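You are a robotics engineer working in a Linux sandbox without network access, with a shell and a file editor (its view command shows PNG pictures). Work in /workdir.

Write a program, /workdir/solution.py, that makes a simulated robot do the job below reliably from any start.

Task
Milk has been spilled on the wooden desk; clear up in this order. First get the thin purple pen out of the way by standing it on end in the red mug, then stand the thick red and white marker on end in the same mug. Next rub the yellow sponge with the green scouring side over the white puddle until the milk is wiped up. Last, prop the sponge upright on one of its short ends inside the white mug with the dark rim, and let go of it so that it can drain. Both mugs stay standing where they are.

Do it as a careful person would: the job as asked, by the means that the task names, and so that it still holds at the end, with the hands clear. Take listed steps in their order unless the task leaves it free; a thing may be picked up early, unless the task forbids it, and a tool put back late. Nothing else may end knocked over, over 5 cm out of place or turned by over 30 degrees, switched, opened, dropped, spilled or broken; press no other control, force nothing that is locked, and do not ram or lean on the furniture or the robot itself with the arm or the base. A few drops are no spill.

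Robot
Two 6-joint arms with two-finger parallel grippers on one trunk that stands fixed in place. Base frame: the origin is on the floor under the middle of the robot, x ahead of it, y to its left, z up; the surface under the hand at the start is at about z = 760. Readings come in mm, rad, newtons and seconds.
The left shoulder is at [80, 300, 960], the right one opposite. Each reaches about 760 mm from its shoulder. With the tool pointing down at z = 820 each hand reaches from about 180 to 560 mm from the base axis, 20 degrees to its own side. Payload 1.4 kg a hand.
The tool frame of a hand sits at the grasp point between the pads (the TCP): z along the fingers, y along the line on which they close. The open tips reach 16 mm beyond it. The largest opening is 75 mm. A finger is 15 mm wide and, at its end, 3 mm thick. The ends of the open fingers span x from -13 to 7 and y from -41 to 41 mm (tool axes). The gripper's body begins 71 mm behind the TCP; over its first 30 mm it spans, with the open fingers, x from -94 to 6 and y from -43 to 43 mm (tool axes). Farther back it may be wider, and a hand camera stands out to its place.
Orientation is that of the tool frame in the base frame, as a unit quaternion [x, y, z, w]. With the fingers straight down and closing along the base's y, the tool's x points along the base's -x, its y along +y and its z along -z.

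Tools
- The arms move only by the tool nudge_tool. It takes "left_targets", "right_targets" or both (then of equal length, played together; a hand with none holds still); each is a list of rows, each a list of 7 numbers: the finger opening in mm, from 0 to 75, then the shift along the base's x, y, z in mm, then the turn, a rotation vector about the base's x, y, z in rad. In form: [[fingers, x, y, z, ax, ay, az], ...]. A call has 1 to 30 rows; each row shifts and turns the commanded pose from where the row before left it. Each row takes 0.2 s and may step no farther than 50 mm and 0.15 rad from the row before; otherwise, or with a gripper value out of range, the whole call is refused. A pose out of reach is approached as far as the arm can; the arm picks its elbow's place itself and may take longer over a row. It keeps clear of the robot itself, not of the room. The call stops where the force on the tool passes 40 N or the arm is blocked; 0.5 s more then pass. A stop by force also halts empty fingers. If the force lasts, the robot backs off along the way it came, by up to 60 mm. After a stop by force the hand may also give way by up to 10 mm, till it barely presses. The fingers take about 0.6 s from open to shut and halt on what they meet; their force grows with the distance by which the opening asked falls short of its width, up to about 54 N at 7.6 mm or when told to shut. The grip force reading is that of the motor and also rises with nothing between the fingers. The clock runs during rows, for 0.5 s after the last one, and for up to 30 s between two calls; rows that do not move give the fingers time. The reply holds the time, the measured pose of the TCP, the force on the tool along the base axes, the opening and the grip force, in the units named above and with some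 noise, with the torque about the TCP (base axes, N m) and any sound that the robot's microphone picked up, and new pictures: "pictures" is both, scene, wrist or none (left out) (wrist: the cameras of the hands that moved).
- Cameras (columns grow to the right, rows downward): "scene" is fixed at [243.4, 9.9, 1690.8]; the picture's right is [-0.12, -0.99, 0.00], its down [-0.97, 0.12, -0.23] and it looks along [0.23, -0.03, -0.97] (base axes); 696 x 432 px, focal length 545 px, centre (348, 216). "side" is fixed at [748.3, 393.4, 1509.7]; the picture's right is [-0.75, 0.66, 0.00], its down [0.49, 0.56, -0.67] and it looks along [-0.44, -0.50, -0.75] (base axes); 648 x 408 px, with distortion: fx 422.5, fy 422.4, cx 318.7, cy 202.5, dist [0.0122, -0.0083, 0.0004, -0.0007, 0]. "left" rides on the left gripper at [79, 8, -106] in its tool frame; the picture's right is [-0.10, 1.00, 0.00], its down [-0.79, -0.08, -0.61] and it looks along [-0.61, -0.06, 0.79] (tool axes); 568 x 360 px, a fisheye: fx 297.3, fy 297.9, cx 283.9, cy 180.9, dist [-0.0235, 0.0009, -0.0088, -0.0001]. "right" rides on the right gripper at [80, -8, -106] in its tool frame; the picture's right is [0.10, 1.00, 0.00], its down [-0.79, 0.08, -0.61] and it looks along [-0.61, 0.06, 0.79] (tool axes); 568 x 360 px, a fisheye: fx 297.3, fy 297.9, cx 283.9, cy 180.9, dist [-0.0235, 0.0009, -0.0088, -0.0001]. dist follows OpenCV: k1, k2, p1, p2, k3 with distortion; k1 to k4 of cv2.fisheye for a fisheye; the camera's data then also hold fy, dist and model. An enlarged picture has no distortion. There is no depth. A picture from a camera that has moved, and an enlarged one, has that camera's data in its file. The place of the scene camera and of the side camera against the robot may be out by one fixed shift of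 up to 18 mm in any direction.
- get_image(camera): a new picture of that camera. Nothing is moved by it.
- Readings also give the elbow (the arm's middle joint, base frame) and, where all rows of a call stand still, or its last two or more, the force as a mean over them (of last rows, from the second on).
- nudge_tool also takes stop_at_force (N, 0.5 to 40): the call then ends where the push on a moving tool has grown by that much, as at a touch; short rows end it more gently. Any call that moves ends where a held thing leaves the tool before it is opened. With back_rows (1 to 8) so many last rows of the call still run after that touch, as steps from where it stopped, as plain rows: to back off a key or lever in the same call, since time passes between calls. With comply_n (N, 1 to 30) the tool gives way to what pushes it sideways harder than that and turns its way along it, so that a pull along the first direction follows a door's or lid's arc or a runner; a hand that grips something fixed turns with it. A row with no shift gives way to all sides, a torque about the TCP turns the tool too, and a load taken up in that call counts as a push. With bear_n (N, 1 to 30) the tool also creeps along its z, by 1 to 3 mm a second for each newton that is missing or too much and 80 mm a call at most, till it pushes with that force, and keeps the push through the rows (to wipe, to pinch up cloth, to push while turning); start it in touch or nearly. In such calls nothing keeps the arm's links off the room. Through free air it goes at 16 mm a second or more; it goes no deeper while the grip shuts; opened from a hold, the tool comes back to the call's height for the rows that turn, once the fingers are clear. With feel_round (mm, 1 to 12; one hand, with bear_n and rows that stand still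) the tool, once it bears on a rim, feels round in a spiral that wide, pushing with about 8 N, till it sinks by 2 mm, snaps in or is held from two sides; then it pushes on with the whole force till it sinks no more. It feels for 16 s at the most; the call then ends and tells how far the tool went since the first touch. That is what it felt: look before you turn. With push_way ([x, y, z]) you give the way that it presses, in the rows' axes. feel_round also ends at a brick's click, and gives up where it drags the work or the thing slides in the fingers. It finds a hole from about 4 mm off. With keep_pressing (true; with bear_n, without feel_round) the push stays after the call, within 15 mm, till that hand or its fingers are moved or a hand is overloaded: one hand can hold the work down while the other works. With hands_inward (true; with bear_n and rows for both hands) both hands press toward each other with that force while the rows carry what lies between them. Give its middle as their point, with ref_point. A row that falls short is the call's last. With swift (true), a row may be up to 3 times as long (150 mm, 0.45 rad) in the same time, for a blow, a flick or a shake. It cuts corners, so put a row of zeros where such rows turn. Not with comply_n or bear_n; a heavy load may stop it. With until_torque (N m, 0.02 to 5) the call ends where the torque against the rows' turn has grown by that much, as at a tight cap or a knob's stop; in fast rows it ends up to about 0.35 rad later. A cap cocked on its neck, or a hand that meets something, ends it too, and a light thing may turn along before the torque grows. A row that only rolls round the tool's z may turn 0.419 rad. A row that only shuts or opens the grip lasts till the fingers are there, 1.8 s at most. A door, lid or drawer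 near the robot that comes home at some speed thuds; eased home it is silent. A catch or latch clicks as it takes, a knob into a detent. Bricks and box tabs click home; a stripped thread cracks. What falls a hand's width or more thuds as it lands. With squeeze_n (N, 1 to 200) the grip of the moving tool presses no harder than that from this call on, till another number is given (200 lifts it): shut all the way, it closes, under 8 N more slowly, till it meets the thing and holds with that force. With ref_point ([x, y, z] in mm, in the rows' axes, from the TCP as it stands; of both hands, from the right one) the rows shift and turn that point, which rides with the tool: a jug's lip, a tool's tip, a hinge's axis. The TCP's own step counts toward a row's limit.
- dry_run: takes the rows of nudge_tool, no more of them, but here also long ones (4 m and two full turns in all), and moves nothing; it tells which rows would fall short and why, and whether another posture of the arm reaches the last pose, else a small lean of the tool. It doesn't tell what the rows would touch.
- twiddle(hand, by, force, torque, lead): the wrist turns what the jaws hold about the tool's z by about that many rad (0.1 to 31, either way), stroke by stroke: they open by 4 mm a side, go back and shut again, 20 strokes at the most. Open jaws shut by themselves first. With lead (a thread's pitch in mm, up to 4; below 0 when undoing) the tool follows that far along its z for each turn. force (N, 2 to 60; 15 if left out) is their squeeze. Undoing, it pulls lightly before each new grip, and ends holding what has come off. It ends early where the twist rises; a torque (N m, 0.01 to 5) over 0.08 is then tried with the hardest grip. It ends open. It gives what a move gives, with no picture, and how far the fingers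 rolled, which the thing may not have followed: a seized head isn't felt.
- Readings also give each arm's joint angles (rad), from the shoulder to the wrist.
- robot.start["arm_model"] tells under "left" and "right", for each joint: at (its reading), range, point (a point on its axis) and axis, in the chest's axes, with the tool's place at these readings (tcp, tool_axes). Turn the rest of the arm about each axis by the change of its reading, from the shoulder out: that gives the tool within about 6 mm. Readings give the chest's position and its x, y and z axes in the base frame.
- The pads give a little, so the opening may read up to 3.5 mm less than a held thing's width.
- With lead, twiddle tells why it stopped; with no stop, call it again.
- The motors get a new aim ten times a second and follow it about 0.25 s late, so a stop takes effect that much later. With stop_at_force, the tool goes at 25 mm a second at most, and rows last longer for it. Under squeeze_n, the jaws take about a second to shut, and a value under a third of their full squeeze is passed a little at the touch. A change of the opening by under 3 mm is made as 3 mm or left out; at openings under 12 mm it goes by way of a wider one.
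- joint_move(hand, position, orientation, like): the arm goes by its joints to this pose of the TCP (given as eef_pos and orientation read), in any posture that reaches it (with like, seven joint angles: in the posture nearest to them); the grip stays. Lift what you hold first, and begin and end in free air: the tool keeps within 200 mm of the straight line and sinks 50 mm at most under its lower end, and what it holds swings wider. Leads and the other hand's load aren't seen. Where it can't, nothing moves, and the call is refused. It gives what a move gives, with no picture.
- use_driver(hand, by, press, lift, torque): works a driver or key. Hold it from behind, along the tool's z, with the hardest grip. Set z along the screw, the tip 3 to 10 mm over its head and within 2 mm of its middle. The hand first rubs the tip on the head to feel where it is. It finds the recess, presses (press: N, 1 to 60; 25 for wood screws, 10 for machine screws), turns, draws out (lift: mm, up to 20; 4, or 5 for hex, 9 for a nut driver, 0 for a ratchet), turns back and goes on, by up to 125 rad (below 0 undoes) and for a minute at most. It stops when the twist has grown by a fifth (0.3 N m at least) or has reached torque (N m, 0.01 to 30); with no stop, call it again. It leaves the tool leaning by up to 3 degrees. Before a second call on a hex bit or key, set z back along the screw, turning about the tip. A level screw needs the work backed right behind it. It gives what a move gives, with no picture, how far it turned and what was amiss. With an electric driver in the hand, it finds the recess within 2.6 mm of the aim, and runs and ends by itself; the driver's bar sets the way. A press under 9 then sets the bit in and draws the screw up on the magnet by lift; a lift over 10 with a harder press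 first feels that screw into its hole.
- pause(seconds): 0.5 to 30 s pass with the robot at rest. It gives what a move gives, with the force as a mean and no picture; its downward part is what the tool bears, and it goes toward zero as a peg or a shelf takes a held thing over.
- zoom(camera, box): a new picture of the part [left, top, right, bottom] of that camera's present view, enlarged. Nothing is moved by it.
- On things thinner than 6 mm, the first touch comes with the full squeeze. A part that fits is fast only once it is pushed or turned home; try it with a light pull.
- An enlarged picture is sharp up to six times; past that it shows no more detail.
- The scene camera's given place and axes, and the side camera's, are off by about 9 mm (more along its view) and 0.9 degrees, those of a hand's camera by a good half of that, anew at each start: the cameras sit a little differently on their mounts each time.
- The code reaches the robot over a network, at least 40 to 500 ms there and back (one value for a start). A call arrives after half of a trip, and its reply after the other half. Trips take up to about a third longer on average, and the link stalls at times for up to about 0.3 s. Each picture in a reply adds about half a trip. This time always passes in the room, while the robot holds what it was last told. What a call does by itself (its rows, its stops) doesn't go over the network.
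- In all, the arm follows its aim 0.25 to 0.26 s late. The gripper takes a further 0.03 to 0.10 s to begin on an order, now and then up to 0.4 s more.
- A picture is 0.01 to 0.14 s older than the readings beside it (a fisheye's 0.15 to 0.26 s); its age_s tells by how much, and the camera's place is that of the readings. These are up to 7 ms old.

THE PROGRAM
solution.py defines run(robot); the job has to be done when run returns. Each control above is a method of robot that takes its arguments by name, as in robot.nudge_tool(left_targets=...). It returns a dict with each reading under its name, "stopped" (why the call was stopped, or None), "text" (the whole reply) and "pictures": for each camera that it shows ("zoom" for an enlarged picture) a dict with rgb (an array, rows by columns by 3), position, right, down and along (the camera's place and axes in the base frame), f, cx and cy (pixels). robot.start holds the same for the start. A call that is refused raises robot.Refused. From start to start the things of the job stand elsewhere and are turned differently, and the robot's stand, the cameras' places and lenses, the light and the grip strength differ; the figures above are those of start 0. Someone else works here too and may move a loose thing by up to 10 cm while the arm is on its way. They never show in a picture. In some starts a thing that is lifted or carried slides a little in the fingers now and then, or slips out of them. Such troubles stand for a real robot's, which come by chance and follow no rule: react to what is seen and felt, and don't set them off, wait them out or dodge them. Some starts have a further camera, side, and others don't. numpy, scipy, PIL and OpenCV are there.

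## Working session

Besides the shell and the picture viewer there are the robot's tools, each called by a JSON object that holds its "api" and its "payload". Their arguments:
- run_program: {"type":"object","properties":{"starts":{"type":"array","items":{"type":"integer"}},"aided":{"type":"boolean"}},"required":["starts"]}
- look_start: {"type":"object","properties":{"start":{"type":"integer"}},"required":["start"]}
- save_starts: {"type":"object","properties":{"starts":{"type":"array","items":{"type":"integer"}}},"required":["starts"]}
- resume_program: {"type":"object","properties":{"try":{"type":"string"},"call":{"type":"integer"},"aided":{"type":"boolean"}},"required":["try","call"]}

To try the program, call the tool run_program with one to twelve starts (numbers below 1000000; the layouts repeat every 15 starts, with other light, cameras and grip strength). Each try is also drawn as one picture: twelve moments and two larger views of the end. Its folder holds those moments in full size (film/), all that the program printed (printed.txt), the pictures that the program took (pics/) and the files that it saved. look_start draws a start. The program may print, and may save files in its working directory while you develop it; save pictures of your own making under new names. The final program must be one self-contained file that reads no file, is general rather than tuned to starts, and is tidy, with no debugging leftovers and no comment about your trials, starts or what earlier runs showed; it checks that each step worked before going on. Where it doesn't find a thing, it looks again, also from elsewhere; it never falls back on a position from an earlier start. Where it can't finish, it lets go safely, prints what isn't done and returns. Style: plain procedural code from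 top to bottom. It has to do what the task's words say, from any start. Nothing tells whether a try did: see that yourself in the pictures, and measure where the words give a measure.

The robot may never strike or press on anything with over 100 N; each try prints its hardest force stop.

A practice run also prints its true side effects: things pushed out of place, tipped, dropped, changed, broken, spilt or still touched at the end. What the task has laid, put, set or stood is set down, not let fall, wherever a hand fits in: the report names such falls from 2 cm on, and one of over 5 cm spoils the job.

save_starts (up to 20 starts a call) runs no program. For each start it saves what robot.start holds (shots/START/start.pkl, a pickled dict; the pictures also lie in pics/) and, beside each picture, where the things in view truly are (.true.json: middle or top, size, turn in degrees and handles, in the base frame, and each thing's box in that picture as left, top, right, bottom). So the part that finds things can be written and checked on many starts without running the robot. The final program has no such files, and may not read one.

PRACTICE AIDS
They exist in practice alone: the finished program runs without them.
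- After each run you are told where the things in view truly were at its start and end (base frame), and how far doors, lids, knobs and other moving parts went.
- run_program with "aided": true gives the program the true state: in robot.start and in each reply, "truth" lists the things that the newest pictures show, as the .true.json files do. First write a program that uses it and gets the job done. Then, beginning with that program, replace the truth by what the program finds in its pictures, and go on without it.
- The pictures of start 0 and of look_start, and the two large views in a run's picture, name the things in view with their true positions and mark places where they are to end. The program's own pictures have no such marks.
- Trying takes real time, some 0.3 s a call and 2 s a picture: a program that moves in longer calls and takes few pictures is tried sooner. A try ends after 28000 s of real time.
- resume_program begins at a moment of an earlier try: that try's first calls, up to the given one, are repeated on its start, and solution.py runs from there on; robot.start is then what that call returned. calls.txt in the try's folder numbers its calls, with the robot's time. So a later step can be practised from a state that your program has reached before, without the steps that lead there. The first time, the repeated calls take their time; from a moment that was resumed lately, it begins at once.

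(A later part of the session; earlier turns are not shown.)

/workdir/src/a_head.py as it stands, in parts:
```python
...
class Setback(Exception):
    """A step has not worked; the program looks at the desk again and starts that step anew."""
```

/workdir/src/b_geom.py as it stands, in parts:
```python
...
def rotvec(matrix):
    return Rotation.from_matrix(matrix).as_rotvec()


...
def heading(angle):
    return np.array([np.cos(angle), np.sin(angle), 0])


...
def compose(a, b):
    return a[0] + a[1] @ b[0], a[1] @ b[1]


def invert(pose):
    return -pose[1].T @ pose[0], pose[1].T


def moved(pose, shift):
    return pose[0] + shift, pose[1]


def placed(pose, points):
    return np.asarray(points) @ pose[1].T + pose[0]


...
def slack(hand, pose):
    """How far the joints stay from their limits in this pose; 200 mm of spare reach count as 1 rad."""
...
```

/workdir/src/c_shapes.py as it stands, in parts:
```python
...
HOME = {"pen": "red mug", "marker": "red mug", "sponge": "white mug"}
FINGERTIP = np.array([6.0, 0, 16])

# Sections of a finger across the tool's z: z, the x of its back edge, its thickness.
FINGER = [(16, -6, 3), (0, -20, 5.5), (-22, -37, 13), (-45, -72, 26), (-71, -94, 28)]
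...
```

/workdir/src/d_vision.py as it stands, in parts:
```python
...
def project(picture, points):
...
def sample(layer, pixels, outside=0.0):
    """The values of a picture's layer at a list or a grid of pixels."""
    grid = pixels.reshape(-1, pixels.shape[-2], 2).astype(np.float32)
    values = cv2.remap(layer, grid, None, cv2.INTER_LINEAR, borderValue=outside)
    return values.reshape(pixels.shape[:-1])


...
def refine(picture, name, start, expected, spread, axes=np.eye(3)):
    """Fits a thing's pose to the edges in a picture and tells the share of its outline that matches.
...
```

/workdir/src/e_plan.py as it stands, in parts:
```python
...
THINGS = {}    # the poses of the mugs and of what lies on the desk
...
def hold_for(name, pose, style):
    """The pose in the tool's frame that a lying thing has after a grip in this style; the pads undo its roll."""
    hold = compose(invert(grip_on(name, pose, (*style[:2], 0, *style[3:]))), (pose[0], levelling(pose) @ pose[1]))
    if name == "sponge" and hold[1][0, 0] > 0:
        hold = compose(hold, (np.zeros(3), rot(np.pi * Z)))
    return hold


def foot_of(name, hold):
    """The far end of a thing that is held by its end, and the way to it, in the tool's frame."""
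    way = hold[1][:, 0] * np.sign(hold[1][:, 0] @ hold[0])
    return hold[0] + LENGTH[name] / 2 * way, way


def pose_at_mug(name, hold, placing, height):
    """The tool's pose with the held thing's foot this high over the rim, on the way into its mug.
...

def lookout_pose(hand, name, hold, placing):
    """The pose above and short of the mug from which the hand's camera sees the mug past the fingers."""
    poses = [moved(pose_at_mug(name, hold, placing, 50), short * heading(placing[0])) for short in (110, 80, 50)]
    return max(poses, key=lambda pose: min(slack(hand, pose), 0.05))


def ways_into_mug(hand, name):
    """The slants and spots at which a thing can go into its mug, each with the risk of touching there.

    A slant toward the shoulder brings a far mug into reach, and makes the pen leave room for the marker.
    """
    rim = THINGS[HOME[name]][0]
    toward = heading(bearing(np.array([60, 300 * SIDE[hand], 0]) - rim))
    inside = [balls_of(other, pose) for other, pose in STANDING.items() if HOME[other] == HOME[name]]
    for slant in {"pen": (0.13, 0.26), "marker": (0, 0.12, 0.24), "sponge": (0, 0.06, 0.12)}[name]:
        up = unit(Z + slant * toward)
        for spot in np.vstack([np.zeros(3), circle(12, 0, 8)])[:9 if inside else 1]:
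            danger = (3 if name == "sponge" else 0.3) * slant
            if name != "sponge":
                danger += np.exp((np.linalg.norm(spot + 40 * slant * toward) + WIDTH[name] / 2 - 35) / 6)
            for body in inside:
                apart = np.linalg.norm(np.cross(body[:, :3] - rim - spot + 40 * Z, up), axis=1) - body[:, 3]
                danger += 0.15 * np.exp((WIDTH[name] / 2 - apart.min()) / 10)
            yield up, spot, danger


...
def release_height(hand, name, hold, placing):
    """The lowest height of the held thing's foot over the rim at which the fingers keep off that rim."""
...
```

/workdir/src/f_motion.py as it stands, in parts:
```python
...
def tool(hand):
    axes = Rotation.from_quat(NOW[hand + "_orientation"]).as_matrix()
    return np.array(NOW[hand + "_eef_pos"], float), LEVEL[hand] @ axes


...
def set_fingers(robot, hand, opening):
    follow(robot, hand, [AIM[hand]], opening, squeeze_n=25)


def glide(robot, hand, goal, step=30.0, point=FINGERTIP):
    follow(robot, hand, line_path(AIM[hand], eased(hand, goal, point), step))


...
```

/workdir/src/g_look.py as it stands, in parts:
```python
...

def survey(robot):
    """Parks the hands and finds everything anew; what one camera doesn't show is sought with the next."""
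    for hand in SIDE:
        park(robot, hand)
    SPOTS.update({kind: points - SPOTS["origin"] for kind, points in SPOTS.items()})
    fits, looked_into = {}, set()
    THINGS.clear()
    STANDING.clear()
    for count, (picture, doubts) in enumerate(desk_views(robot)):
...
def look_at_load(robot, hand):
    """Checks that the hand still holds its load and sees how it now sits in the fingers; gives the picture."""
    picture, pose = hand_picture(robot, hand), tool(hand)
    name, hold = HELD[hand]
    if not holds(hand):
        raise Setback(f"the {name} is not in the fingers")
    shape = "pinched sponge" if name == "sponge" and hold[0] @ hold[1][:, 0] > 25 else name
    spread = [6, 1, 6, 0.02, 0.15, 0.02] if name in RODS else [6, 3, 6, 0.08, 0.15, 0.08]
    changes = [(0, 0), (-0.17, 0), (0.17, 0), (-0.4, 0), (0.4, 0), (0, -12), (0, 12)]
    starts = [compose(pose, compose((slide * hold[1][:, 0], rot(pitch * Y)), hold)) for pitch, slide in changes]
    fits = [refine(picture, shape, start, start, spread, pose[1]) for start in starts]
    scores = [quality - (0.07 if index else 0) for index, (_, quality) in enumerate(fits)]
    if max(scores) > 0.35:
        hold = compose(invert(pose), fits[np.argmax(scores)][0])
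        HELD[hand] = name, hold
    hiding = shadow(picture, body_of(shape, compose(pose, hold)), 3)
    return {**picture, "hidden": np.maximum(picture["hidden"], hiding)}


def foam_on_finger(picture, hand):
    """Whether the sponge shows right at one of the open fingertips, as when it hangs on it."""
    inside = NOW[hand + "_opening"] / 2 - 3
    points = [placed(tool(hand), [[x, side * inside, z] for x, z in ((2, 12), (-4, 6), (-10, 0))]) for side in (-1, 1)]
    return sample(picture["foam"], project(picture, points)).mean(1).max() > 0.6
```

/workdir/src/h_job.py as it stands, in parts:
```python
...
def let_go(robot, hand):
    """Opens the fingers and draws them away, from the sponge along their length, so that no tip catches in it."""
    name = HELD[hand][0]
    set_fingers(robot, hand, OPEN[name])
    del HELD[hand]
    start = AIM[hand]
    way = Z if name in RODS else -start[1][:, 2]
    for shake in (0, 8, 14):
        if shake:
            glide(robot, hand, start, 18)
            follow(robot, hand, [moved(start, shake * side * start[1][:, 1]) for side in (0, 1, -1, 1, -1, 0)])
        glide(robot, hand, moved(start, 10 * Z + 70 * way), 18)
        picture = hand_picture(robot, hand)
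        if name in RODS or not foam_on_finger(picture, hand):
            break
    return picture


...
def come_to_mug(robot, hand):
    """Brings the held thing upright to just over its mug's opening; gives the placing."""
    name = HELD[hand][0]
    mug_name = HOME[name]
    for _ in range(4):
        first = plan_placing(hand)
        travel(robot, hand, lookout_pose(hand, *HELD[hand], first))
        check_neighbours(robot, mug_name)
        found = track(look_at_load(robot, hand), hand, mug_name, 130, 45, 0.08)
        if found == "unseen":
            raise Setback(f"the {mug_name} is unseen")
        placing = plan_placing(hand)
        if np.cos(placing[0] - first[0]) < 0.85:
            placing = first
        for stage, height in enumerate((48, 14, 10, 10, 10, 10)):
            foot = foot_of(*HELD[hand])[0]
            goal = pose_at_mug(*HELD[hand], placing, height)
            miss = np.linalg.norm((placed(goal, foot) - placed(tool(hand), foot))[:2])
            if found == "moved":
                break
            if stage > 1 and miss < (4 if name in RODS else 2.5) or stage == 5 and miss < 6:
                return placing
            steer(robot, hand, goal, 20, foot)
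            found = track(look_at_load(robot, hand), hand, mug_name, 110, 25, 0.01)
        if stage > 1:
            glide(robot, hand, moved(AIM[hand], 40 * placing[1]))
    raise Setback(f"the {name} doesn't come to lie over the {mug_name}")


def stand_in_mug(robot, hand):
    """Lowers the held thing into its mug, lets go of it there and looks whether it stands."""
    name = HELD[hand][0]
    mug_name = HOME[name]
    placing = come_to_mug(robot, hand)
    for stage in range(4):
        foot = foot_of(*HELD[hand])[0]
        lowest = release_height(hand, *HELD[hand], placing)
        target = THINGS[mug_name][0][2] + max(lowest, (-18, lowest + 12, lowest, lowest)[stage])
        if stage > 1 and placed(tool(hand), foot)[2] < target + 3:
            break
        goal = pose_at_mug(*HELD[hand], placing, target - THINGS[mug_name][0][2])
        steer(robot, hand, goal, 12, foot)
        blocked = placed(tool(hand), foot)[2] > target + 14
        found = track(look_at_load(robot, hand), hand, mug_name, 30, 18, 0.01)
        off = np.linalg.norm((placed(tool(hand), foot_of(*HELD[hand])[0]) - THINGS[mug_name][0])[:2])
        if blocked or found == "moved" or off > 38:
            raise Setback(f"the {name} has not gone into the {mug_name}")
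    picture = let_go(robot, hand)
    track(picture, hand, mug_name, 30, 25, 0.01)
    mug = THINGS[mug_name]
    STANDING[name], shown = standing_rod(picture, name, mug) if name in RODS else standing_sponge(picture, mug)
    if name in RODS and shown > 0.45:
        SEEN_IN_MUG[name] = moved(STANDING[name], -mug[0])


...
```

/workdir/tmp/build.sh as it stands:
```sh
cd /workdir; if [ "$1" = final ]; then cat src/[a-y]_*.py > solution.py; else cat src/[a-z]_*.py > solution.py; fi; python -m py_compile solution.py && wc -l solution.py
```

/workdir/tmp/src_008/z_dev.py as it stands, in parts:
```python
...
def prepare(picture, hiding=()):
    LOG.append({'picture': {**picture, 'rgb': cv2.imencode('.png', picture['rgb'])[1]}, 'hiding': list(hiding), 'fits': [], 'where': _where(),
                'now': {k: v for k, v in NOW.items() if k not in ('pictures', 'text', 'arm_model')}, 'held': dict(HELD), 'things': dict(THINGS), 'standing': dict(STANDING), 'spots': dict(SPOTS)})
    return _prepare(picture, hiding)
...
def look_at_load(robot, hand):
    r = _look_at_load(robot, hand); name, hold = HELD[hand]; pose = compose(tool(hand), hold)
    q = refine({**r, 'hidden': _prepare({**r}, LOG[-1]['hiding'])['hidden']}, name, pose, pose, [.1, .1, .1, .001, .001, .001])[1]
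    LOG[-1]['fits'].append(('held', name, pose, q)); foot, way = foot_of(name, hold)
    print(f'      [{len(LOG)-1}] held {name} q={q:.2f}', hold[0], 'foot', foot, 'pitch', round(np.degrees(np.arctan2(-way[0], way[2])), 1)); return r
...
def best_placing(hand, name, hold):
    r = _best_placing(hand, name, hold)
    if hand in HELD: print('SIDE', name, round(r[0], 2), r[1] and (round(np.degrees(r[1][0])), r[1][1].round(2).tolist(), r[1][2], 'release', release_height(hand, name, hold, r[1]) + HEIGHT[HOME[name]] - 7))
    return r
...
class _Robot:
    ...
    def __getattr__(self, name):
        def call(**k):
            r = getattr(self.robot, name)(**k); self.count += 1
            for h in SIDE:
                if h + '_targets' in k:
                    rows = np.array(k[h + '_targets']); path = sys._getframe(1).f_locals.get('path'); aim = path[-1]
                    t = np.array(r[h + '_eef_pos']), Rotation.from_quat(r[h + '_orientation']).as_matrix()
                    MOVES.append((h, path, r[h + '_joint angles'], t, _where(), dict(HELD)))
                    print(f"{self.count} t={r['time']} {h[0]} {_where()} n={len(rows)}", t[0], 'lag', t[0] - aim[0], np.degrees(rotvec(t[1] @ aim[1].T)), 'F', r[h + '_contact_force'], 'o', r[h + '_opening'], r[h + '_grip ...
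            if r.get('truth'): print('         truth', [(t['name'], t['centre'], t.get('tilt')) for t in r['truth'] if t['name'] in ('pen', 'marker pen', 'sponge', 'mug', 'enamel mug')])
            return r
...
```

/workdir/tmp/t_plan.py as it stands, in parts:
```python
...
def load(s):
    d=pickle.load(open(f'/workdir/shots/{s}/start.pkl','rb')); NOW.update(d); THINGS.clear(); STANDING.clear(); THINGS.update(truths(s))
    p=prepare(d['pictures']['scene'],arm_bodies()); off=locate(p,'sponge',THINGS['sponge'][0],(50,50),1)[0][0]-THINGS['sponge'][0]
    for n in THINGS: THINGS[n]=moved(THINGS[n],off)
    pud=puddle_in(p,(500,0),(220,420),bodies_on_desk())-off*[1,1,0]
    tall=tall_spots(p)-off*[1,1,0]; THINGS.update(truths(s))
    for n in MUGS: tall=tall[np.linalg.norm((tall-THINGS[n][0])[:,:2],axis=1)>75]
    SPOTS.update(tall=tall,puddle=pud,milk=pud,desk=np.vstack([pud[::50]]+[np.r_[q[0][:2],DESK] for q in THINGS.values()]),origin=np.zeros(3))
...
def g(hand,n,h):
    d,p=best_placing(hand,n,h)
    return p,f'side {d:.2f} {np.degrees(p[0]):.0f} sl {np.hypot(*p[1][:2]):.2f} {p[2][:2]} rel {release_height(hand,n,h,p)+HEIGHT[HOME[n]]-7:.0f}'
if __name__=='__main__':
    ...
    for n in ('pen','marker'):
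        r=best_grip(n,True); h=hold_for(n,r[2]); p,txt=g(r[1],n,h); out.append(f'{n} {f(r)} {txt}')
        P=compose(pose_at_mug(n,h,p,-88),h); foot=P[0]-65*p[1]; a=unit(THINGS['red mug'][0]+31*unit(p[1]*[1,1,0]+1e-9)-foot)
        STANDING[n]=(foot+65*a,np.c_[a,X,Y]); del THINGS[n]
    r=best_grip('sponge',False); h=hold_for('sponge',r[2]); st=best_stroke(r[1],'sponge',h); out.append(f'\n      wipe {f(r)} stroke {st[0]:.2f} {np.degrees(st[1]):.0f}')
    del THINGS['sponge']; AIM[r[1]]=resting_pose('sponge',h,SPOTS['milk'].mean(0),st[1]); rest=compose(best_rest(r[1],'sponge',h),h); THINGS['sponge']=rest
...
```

```bash
cd /workdir; cat > tmp/ed.py <<'EOF'
import re
def sub(f,a,b,n=1):
    f='/workdir/src/'+f if '/' not in f else f
    s=open(f).read(); assert s.count(a)>=1,(f,a); assert n==0 or s.count(a)==n,(f,a,s.count(a)); open(f,'w').write(s.replace(a,b))
def swap(f,start,end,new):
    f='/workdir/src/'+f if '/' not in f else f
    s=open(f).read(); a=s.index(start); b=s.index(end,a) if end else len(s); open(f,'w').write(s[:a]+new+s[b:])
EOF
python - <<'EOF'
import sys; sys.path.insert(0,'tmp')
from ed import *
swap('h_job.py','    for stage in range(4):\n        foot','    picture = let_go','''    for stage in range(3):
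        foot = foot_of(*HELD[hand])[0]
        depth = release_height(hand, *HELD[hand], placing) if stage else -18
        target = placed(pose_at_mug(*HELD[hand], placing, depth), foot)
        way = target - placed(tool(hand), foot)
        if stage == 2 and way[2] > -3:
            break
        down = way[2] * placing[1] / placing[1][2]
        glide(robot, hand, moved(AIM[hand], down + np.clip(way - down, -3, 3)), 12, foot)
        blocked = placed(tool(hand), foot)[2] > target[2] + (24 if stage else 14)
        found = track(look_at_load(robot, hand), hand, mug_name, 30, 18, 0.01)
        off = np.linalg.norm((placed(tool(hand), foot_of(*HELD[hand])[0]) - THINGS[mug_name][0])[:2])
        if blocked or found == "moved" or off > 38:
            raise Setback(f"the {name} has not gone into the {mug_name}")
''')
swap('h_job.py','    name = HELD[hand][0]\n    set_fingers(robot, hand, OPEN','    way = Z if','''    name, hold = HELD[hand]
    set_fingers(robot, hand, OPEN[name])
    del HELD[hand]
    start, left = AIM[hand], compose(tool(hand), hold)
''')
sub('h_job.py','not foam_on_finger(picture, hand)','not hangs_on_finger(picture, hand, left)')
swap('g_look.py','def foam_on_finger',None,'''def hangs_on_finger(picture, hand, left):
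    """Whether the sponge has gone from the pose in which it was left, and shows right at an open fingertip."""
    pose, quality = refine(picture, "sponge", left, left, [8, 8, 8, 0.15, 0.15, 0.15])
    if quality > 0.55 and np.linalg.norm(pose[0] - left[0]) < 25:
        return False
    inside = NOW[hand + "_opening"] / 2 - 3
    points = [placed(tool(hand), [[x, side * inside, z] for x, z in ((2, 12), (-4, 6), (-10, 0))]) for side in (-1, 1)]
    return sample(picture["foam"], project(picture, points)).mean(1).max() > 0.6


''')
sub('z_dev.py',"aim = path[-1]","path = path[:31]; aim = path[-1]")
sub('z_dev.py',"Rotation.from_quat(r[h + '_orientation']).as_matrix()","LEVEL[h] @ Rotation.from_quat(r[h + '_orientation']).as_matrix()")
sub('z_dev.py',"'held': dict(HELD),","'held': dict(HELD), 'level': dict(LEVEL),")
sub('z_dev.py',"; pose = compose(tool(hand), hold)\n","; pose = compose(tool(hand), hold)\n    shape = 'pinched sponge' if name == 'sponge' and hold[0] @ hold[1][:, 0] > 25 else name\n")
sub('z_dev.py',"['hidden']}, name, pose, pose","['hidden']}, shape, pose, pose")
sub('z_dev.py',"append(('held', name, pose, q))","append(('held', shape, pose, q))")
sub('z_dev.py',"HEIGHT[HOME[name]] - 7","HEIGHT[HOME[name]] - MUG_FLOOR")
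sub('z_dev.py',"def survey(robot):","""_track, _hangs = track, hangs_on_finger
def track(picture, hand, name, span, leeway, tilt_doubt):
    r = _track(picture, hand, name, span, leeway, tilt_doubt); print('      track', r, THINGS[name][0], 'level', np.degrees(LEVEL[hand][2, :2])); return r
def hangs_on_finger(*a):
    r = _hangs(*a); print('      hangs', r); return r
def survey(robot):""")
sub('/workdir/tmp/t_plan.py',"(50,50),1)","(50,50),(1,.005))")
sub('/workdir/tmp/t_plan.py',"hold_for(n,r[2])","hold_for(n,THINGS[n],r[2])")
sub('/workdir/tmp/t_plan.py',"hold_for('sponge',r[2])","hold_for('sponge',THINGS['sponge'],r[2])",2)
sub('/workdir/tmp/t_plan.py',"rel {release_height(hand,n,h,p)+HEIGHT[HOME[n]]-7:.0f}","rel {release_height(hand,n,h,p)+HEIGHT[HOME[n]]-5:.0f} look {np.linalg.norm((lookout_pose(hand,n,h,p)[0]-pose_at_mug(n,h,p,50)[0])):.0f}")
EOF
bash tmp/build.sh; python tmp/t_plan.py; python -m pyflakes solution.py 2>/dev/null | head
```

```text
1401 solution.py
0 pen 0.18 l [0.0, 40.0, 0.0] side 0.13 -132 sl 0.25 [0. 0.] rel 3 look 110 | marker 0.48 l [64.0, 34.0, 0.0] side 0.48 -132 sl 0.23 [ 8.5 -8.5] rel 3 look 80 | 
      wipe 0.19 r [-1.0, 40.0, 0.0] stroke 0.00 0 | rest [440.  60.] 0.06 r [13.0, 34.0, 0.0] side 0.06 -102 sl 0.00 [0. 0.] rel 11 look 80 2.4
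1 pen 0.14 l [1.0, 40.0, 0.0] side 0.14 -144 sl 0.25 [0. 0.] rel 3 look 110 | marker 0.37 r [94.0, 34.0, 0.0] side 0.37 150 sl 0.23 [8.5 8.5] rel 3 look 110 | 
      wipe 0.43 r [86.0, 14.0, -11.0] stroke 0.00 20 | rest [400. -40.] 0.23 r [7.0, 40.0, 0.0] side 0.23 -120 sl 0.00 [0. 0.] rel 7 look 110 2.7
2 pen 0.28 r [10.0, 40.0, 0.0] side 0.28 -84 sl 0.25 [0. 0.] rel 3 look 110 | marker 0.42 l [4.0, 34.0, 0.0] side 0.42 84 sl 0.23 [12.  0.] rel 3 look 110 | 
      wipe 0.29 r [69.0, 14.0, -11.0] stroke 0.00 20 | rest [400. -60.] 0.29 r [5.0, 40.0, 0.0] side 0.29 108 sl 0.00 [0. 0.] rel 7 look 80 2.6
3 pen 0.08 l [16.0, 34.0, 0.0] side 0.08 -132 sl 0.13 [0. 0.] rel 3 look 50 | marker 0.38 l [35.0, 34.0, 0.0] side 0.38 90 sl 0.12 [12.  0.] rel 3 look 50 | 
      wipe 0.04 r [0.0, 29.0, 0.0] stroke 0.01 20 | rest [400.  60.] 0.06 r [17.0, 34.0, 0.0] side 0.06 120 sl 0.00 [0. 0.] rel 11 look 50 2.5
4 pen 0.24 l [302.0, 34.0, 0.0] side 0.24 -144 sl 0.25 [0. 0.] rel 5 look 110 | marker 0.62 l [-29.0, 34.0, 0.0] side 0.62 -144 sl 0.23 [ 8.5 -8.5] rel 3 look 110 | 
      wipe 0.06 r [4.0, 29.0, 0.0] stroke 0.01 20 | rest [460. -40.] 0.10 r [33.0, 40.0, 0.0] side 0.10 -114 sl 0.00 [0. 0.] rel 7 look 110 1.6
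5 pen 0.08 l [-11.0, 34.0, 0.0] side 0.08 -132 sl 0.13 [0. 0.] rel 3 look 80 | marker 0.34 l [261.0, 34.0, 0.0] side 0.34 -132 sl 0.12 [ 8.5 -8.5] rel 3 look 80 | 
      wipe 0.03 r [1.0, 29.0, 0.0] stroke 0.01 0 | rest [400.  60.] 0.27 r [47.0, 34.0, 0.0] side 0.27 -96 sl 0.00 [0. 0.] rel 11 look 80 3.0
6 pen 0.10 l [15.0, 34.0, 0.0] side 0.10 -138 sl 0.13 [0. 0.] rel 3 look 80 | marker 0.40 l [309.0, 34.0, 0.0] side 0.40 -138 sl 0.23 [ 8.5 -8.5] rel 3 look 80 | 
      wipe 0.05 r [353.0, 29.0, 0.0] stroke 0.00 60 | rest [400.  20.] 0.29 r [13.0, 40.0, 0.0] side 0.29 -108 sl 0.00 [0. 0.] rel 7 look 110 2.4
7 pen 0.19 l [0.0, 40.0, 0.0] side 0.19 -138 sl 0.13 [0. 0.] rel 3 look 80 | marker 0.40 l [280.0, 40.0, 0.0] side 0.40 -138 sl 0.23 [ 8.5 -8.5] rel 3 look 110 | 
      wipe 0.02 r [0.0, 29.0, 0.0] stroke 0.01 20 | rest [380.   0.] 0.01 r [13.0, 34.0, 0.0] side 0.01 120 sl 0.00 [0. 0.] rel 11 look 110 3.6
8 pen 0.24 l [5.0, 34.0, 0.0] side 0.24 -144 sl 0.25 [0. 0.] rel 5 look 110 | marker 0.62 l [-56.0, 34.0, 0.0] side 0.62 -144 sl 0.23 [ 8.5 -8.5] rel 3 look 110 | 
      wipe 0.15 r [113.0, 14.0, -11.0] stroke 0.01 20 | rest [440. -40.] 0.14 r [34.0, 40.0, 0.0] side 0.14 -120 sl 0.00 [0. 0.] rel 7 look 110 2.0
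9 pen 0.25 l [3.0, 40.0, 0.0] side 0.09 -132 sl 0.13 [0. 0.] rel 3 look 80 | marker 0.38 l [314.0, 34.0, 0.0] side 0.38 -132 sl 0.12 [ 8.5 -8.5] rel 3 look 50 | 
      wipe 0.07 r [0.0, 40.0, -6.0] stroke 0.00 0 | rest [420.  60.] 0.39 r [15.0, 40.0, 0.0] side 0.39 -102 sl 0.00 [0. 0.] rel 7 look 110 2.7
10 pen 0.14 l [355.0, 34.0, 0.0] side 0.14 -138 sl 0.13 [0. 0.] rel 3 look 80 | marker 0.44 l [-93.0, 34.0, 0.0] side 0.44 -138 sl 0.12 [ 8.5 -8.5] rel 3 look 80 | 
      wipe 0.27 r [79.0, 14.0, -6.0] stroke 0.01 20 | rest [400.  60.] 0.03 r [17.0, 34.0, 0.0] side 0.03 -102 sl 0.00 [0. 0.] rel 11 look 110 2.7
11 pen 0.15 l [12.0, 34.0, 0.0] side 0.15 -138 sl 0.13 [0. 0.] rel 3 look 80 | marker 0.36 l [275.0, 34.0, 0.0] side 0.36 -138 sl 0.12 [ 8.5 -8.5] rel 3 look 80 | 
      wipe 0.07 r [-1.0, 29.0, 0.0] stroke 0.00 60 | rest [400.  -0.] 0.31 r [11.0, 40.0, 0.0] side 0.31 114 sl 0.00 [0. 0.] rel 7 look 80 3.3
12 pen 0.08 l [12.0, 34.0, 0.0] side 0.08 -132 sl 0.13 [0. 0.] rel 3 look 50 | marker 0.38 l [328.0, 34.0, 0.0] side 0.38 -132 sl 0.12 [ 8.5 -8.5] rel 3 look 50 | 
      wipe 0.06 r [0.0, 29.0, 0.0] stroke 0.01 20 | rest [400.  60.] 0.03 r [17.0, 34.0, 0.0] side 0.03 126 sl 0.00 [0. 0.] rel 11 look 110 2.2
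13 pen 0.32 l [-2.0, 34.0, 0.0] side 0.32 -138 sl 0.13 [0. 0.] rel 3 look 80 | marker 0.47 l [272.0, 34.0, 0.0] side 0.47 -138 sl 0.23 [ 8.5 -8.5] rel 3 look 110 | 
      wipe 0.08 r [0.0, 40.0, 0.0] stroke 0.00 40 | rest [460.  40.] 0.38 r [10.0, 40.0, 0.0] side 0.38 -108 sl 0.00 [0. 0.] rel 7 look 110 1.9
14 pen 0.12 l [-6.0, 34.0, 0.0] side 0.10 -138 sl 0.13 [0. 0.] rel 3 look 80 | marker 0.40 l [333.0, 34.0, 0.0] side 0.40 -138 sl 0.23 [ 8.5 -8.5] rel 3 look 80 | 
      wipe 0.22 r [103.0, 14.0, -11.0] stroke 0.00 40 | rest [400.  -0.] 0.09 r [11.0, 34.0, 0.0] side 0.09 120 sl 0.00 [0. 0.] rel 11 look 110 2.5
```

```bash
cd /workdir; python - <<'EOF'
import sys; sys.path.insert(0,'tmp')
from ed import *
swap('e_plan.py','def lookout_pose','def ways_into_mug','''def lookout_pose(hand, name, hold, placing):
    """A pose above and short of the mug, tipped so that the hand's camera sees the mug beyond the fingertips."""
    poses = []
    for short in (100, 70, 40, 10):
        pose = moved(pose_at_mug(name, hold, placing, 50), short * heading(placing[0]))
        sight = placed(invert(pose), THINGS[HOME[name]][0]) - HAND_CAMERA
        turn = rot((np.arctan2(sight[0], sight[2]) + 0.27) * Y)
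        poses.append(compose(pose, (HAND_CAMERA - turn @ HAND_CAMERA, turn)))
    return max(poses, key=lambda pose: min(slack(hand, pose), 0.08))


''')
sub('c_shapes.py','FINGERTIP = np.array([6.0, 0, 16])\n','FINGERTIP = np.array([6.0, 0, 16])\nHAND_CAMERA = np.array([80.0, 0, -106])\n')
sub('/workdir/tmp/t_plan.py',"look {np.linalg.norm((lookout_pose(hand,n,h,p)[0]-pose_at_mug(n,h,p,50)[0])):.0f}","look {lk(hand,n,h,p)}")
sub('/workdir/tmp/t_plan.py',"def g(","""def lk(hand,n,h,p):
    a=lookout_pose(hand,n,h,p); b=pose_at_mug(n,h,p,50); s=placed(invert(a),THINGS[HOME[n]][0])-HAND_CAMERA
    return f'{np.linalg.norm(a[0]-b[0]):.0f}/{np.degrees(np.linalg.norm(rotvec(a[1]@b[1].T))):.0f}/a{np.degrees(np.arctan2(-s[0],s[2])):.0f}/s{slack(hand,a):.2f}/z{placed(a,foot_of(n,h)[0])[2]-THINGS[HOME[n]][0][2]:.0f}'
def g(""")
EOF
python tmp/t_plan.py | grep -o 'look [^ ]*' | paste - - -; bash tmp/build.sh
```

```text
look 121/9/a15/s0.18/z43	look 110/18/a15/s0.18/z40	look 106/16/a15/s0.12/z45
look 121/9/a15/s0.22/z43	look 131/14/a15/s0.14/z39	look 117/8/a15/s0.22/z47
look 121/9/a15/s0.15/z42	look 110/18/a15/s0.09/z39	look 100/13/a15/s0.13/z48
look 90/22/a15/s0.12/z43	look 75/28/a15/s0.07/z50	look 89/22/a15/s0.12/z47
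look 128/13/a15/s0.15/z38	look 111/18/a15/s0.09/z39	look 117/8/a15/s0.11/z47
look 108/17/a15/s0.14/z41	look 111/18/a15/s0.09/z43	look 106/16/a15/s0.10/z45
look 90/22/a15/s0.10/z43	look 130/14/a15/s0.11/z40	look 100/13/a15/s0.12/z48
look 83/19/a15/s0.11/z46	look 123/10/a15/s0.15/z44	look 124/11/a15/s0.13/z45
look 128/13/a15/s0.15/z38	look 111/18/a15/s0.09/z39	look 117/8/a15/s0.25/z47
look 83/19/a15/s0.12/z46	look 75/28/a15/s0.07/z50	look 117/8/a15/s0.10/z47
look 108/17/a15/s0.12/z41	look 93/23/a15/s0.05/z45	look 124/11/a15/s0.15/z45
look 108/17/a15/s0.14/z41	look 93/23/a15/s0.12/z45	look 83/19/a15/s0.08/z50
look 90/22/a15/s0.12/z43	look 75/28/a15/s0.07/z50	look 124/11/a15/s0.14/z45
look 90/22/a15/s0.04/z42	look 130/14/a15/s0.11/z40	look 117/8/a15/s0.10/z47
look 90/22/a15/s0.10/z43	look 130/14/a15/s0.11/z40	look 124/11/a15/s0.15/z45
1407 solution.py
```

```bash
cd /workdir; python - <<'EOF'
import sys; sys.path.insert(0,'tmp')
from ed import *
sub('e_plan.py','placing, 50), short','placing, 58), short')
sub('h_job.py','enumerate((48, 14,','enumerate((50, 14,')
EOF
bash tmp/build.sh
```

```text
1407 solution.py
```

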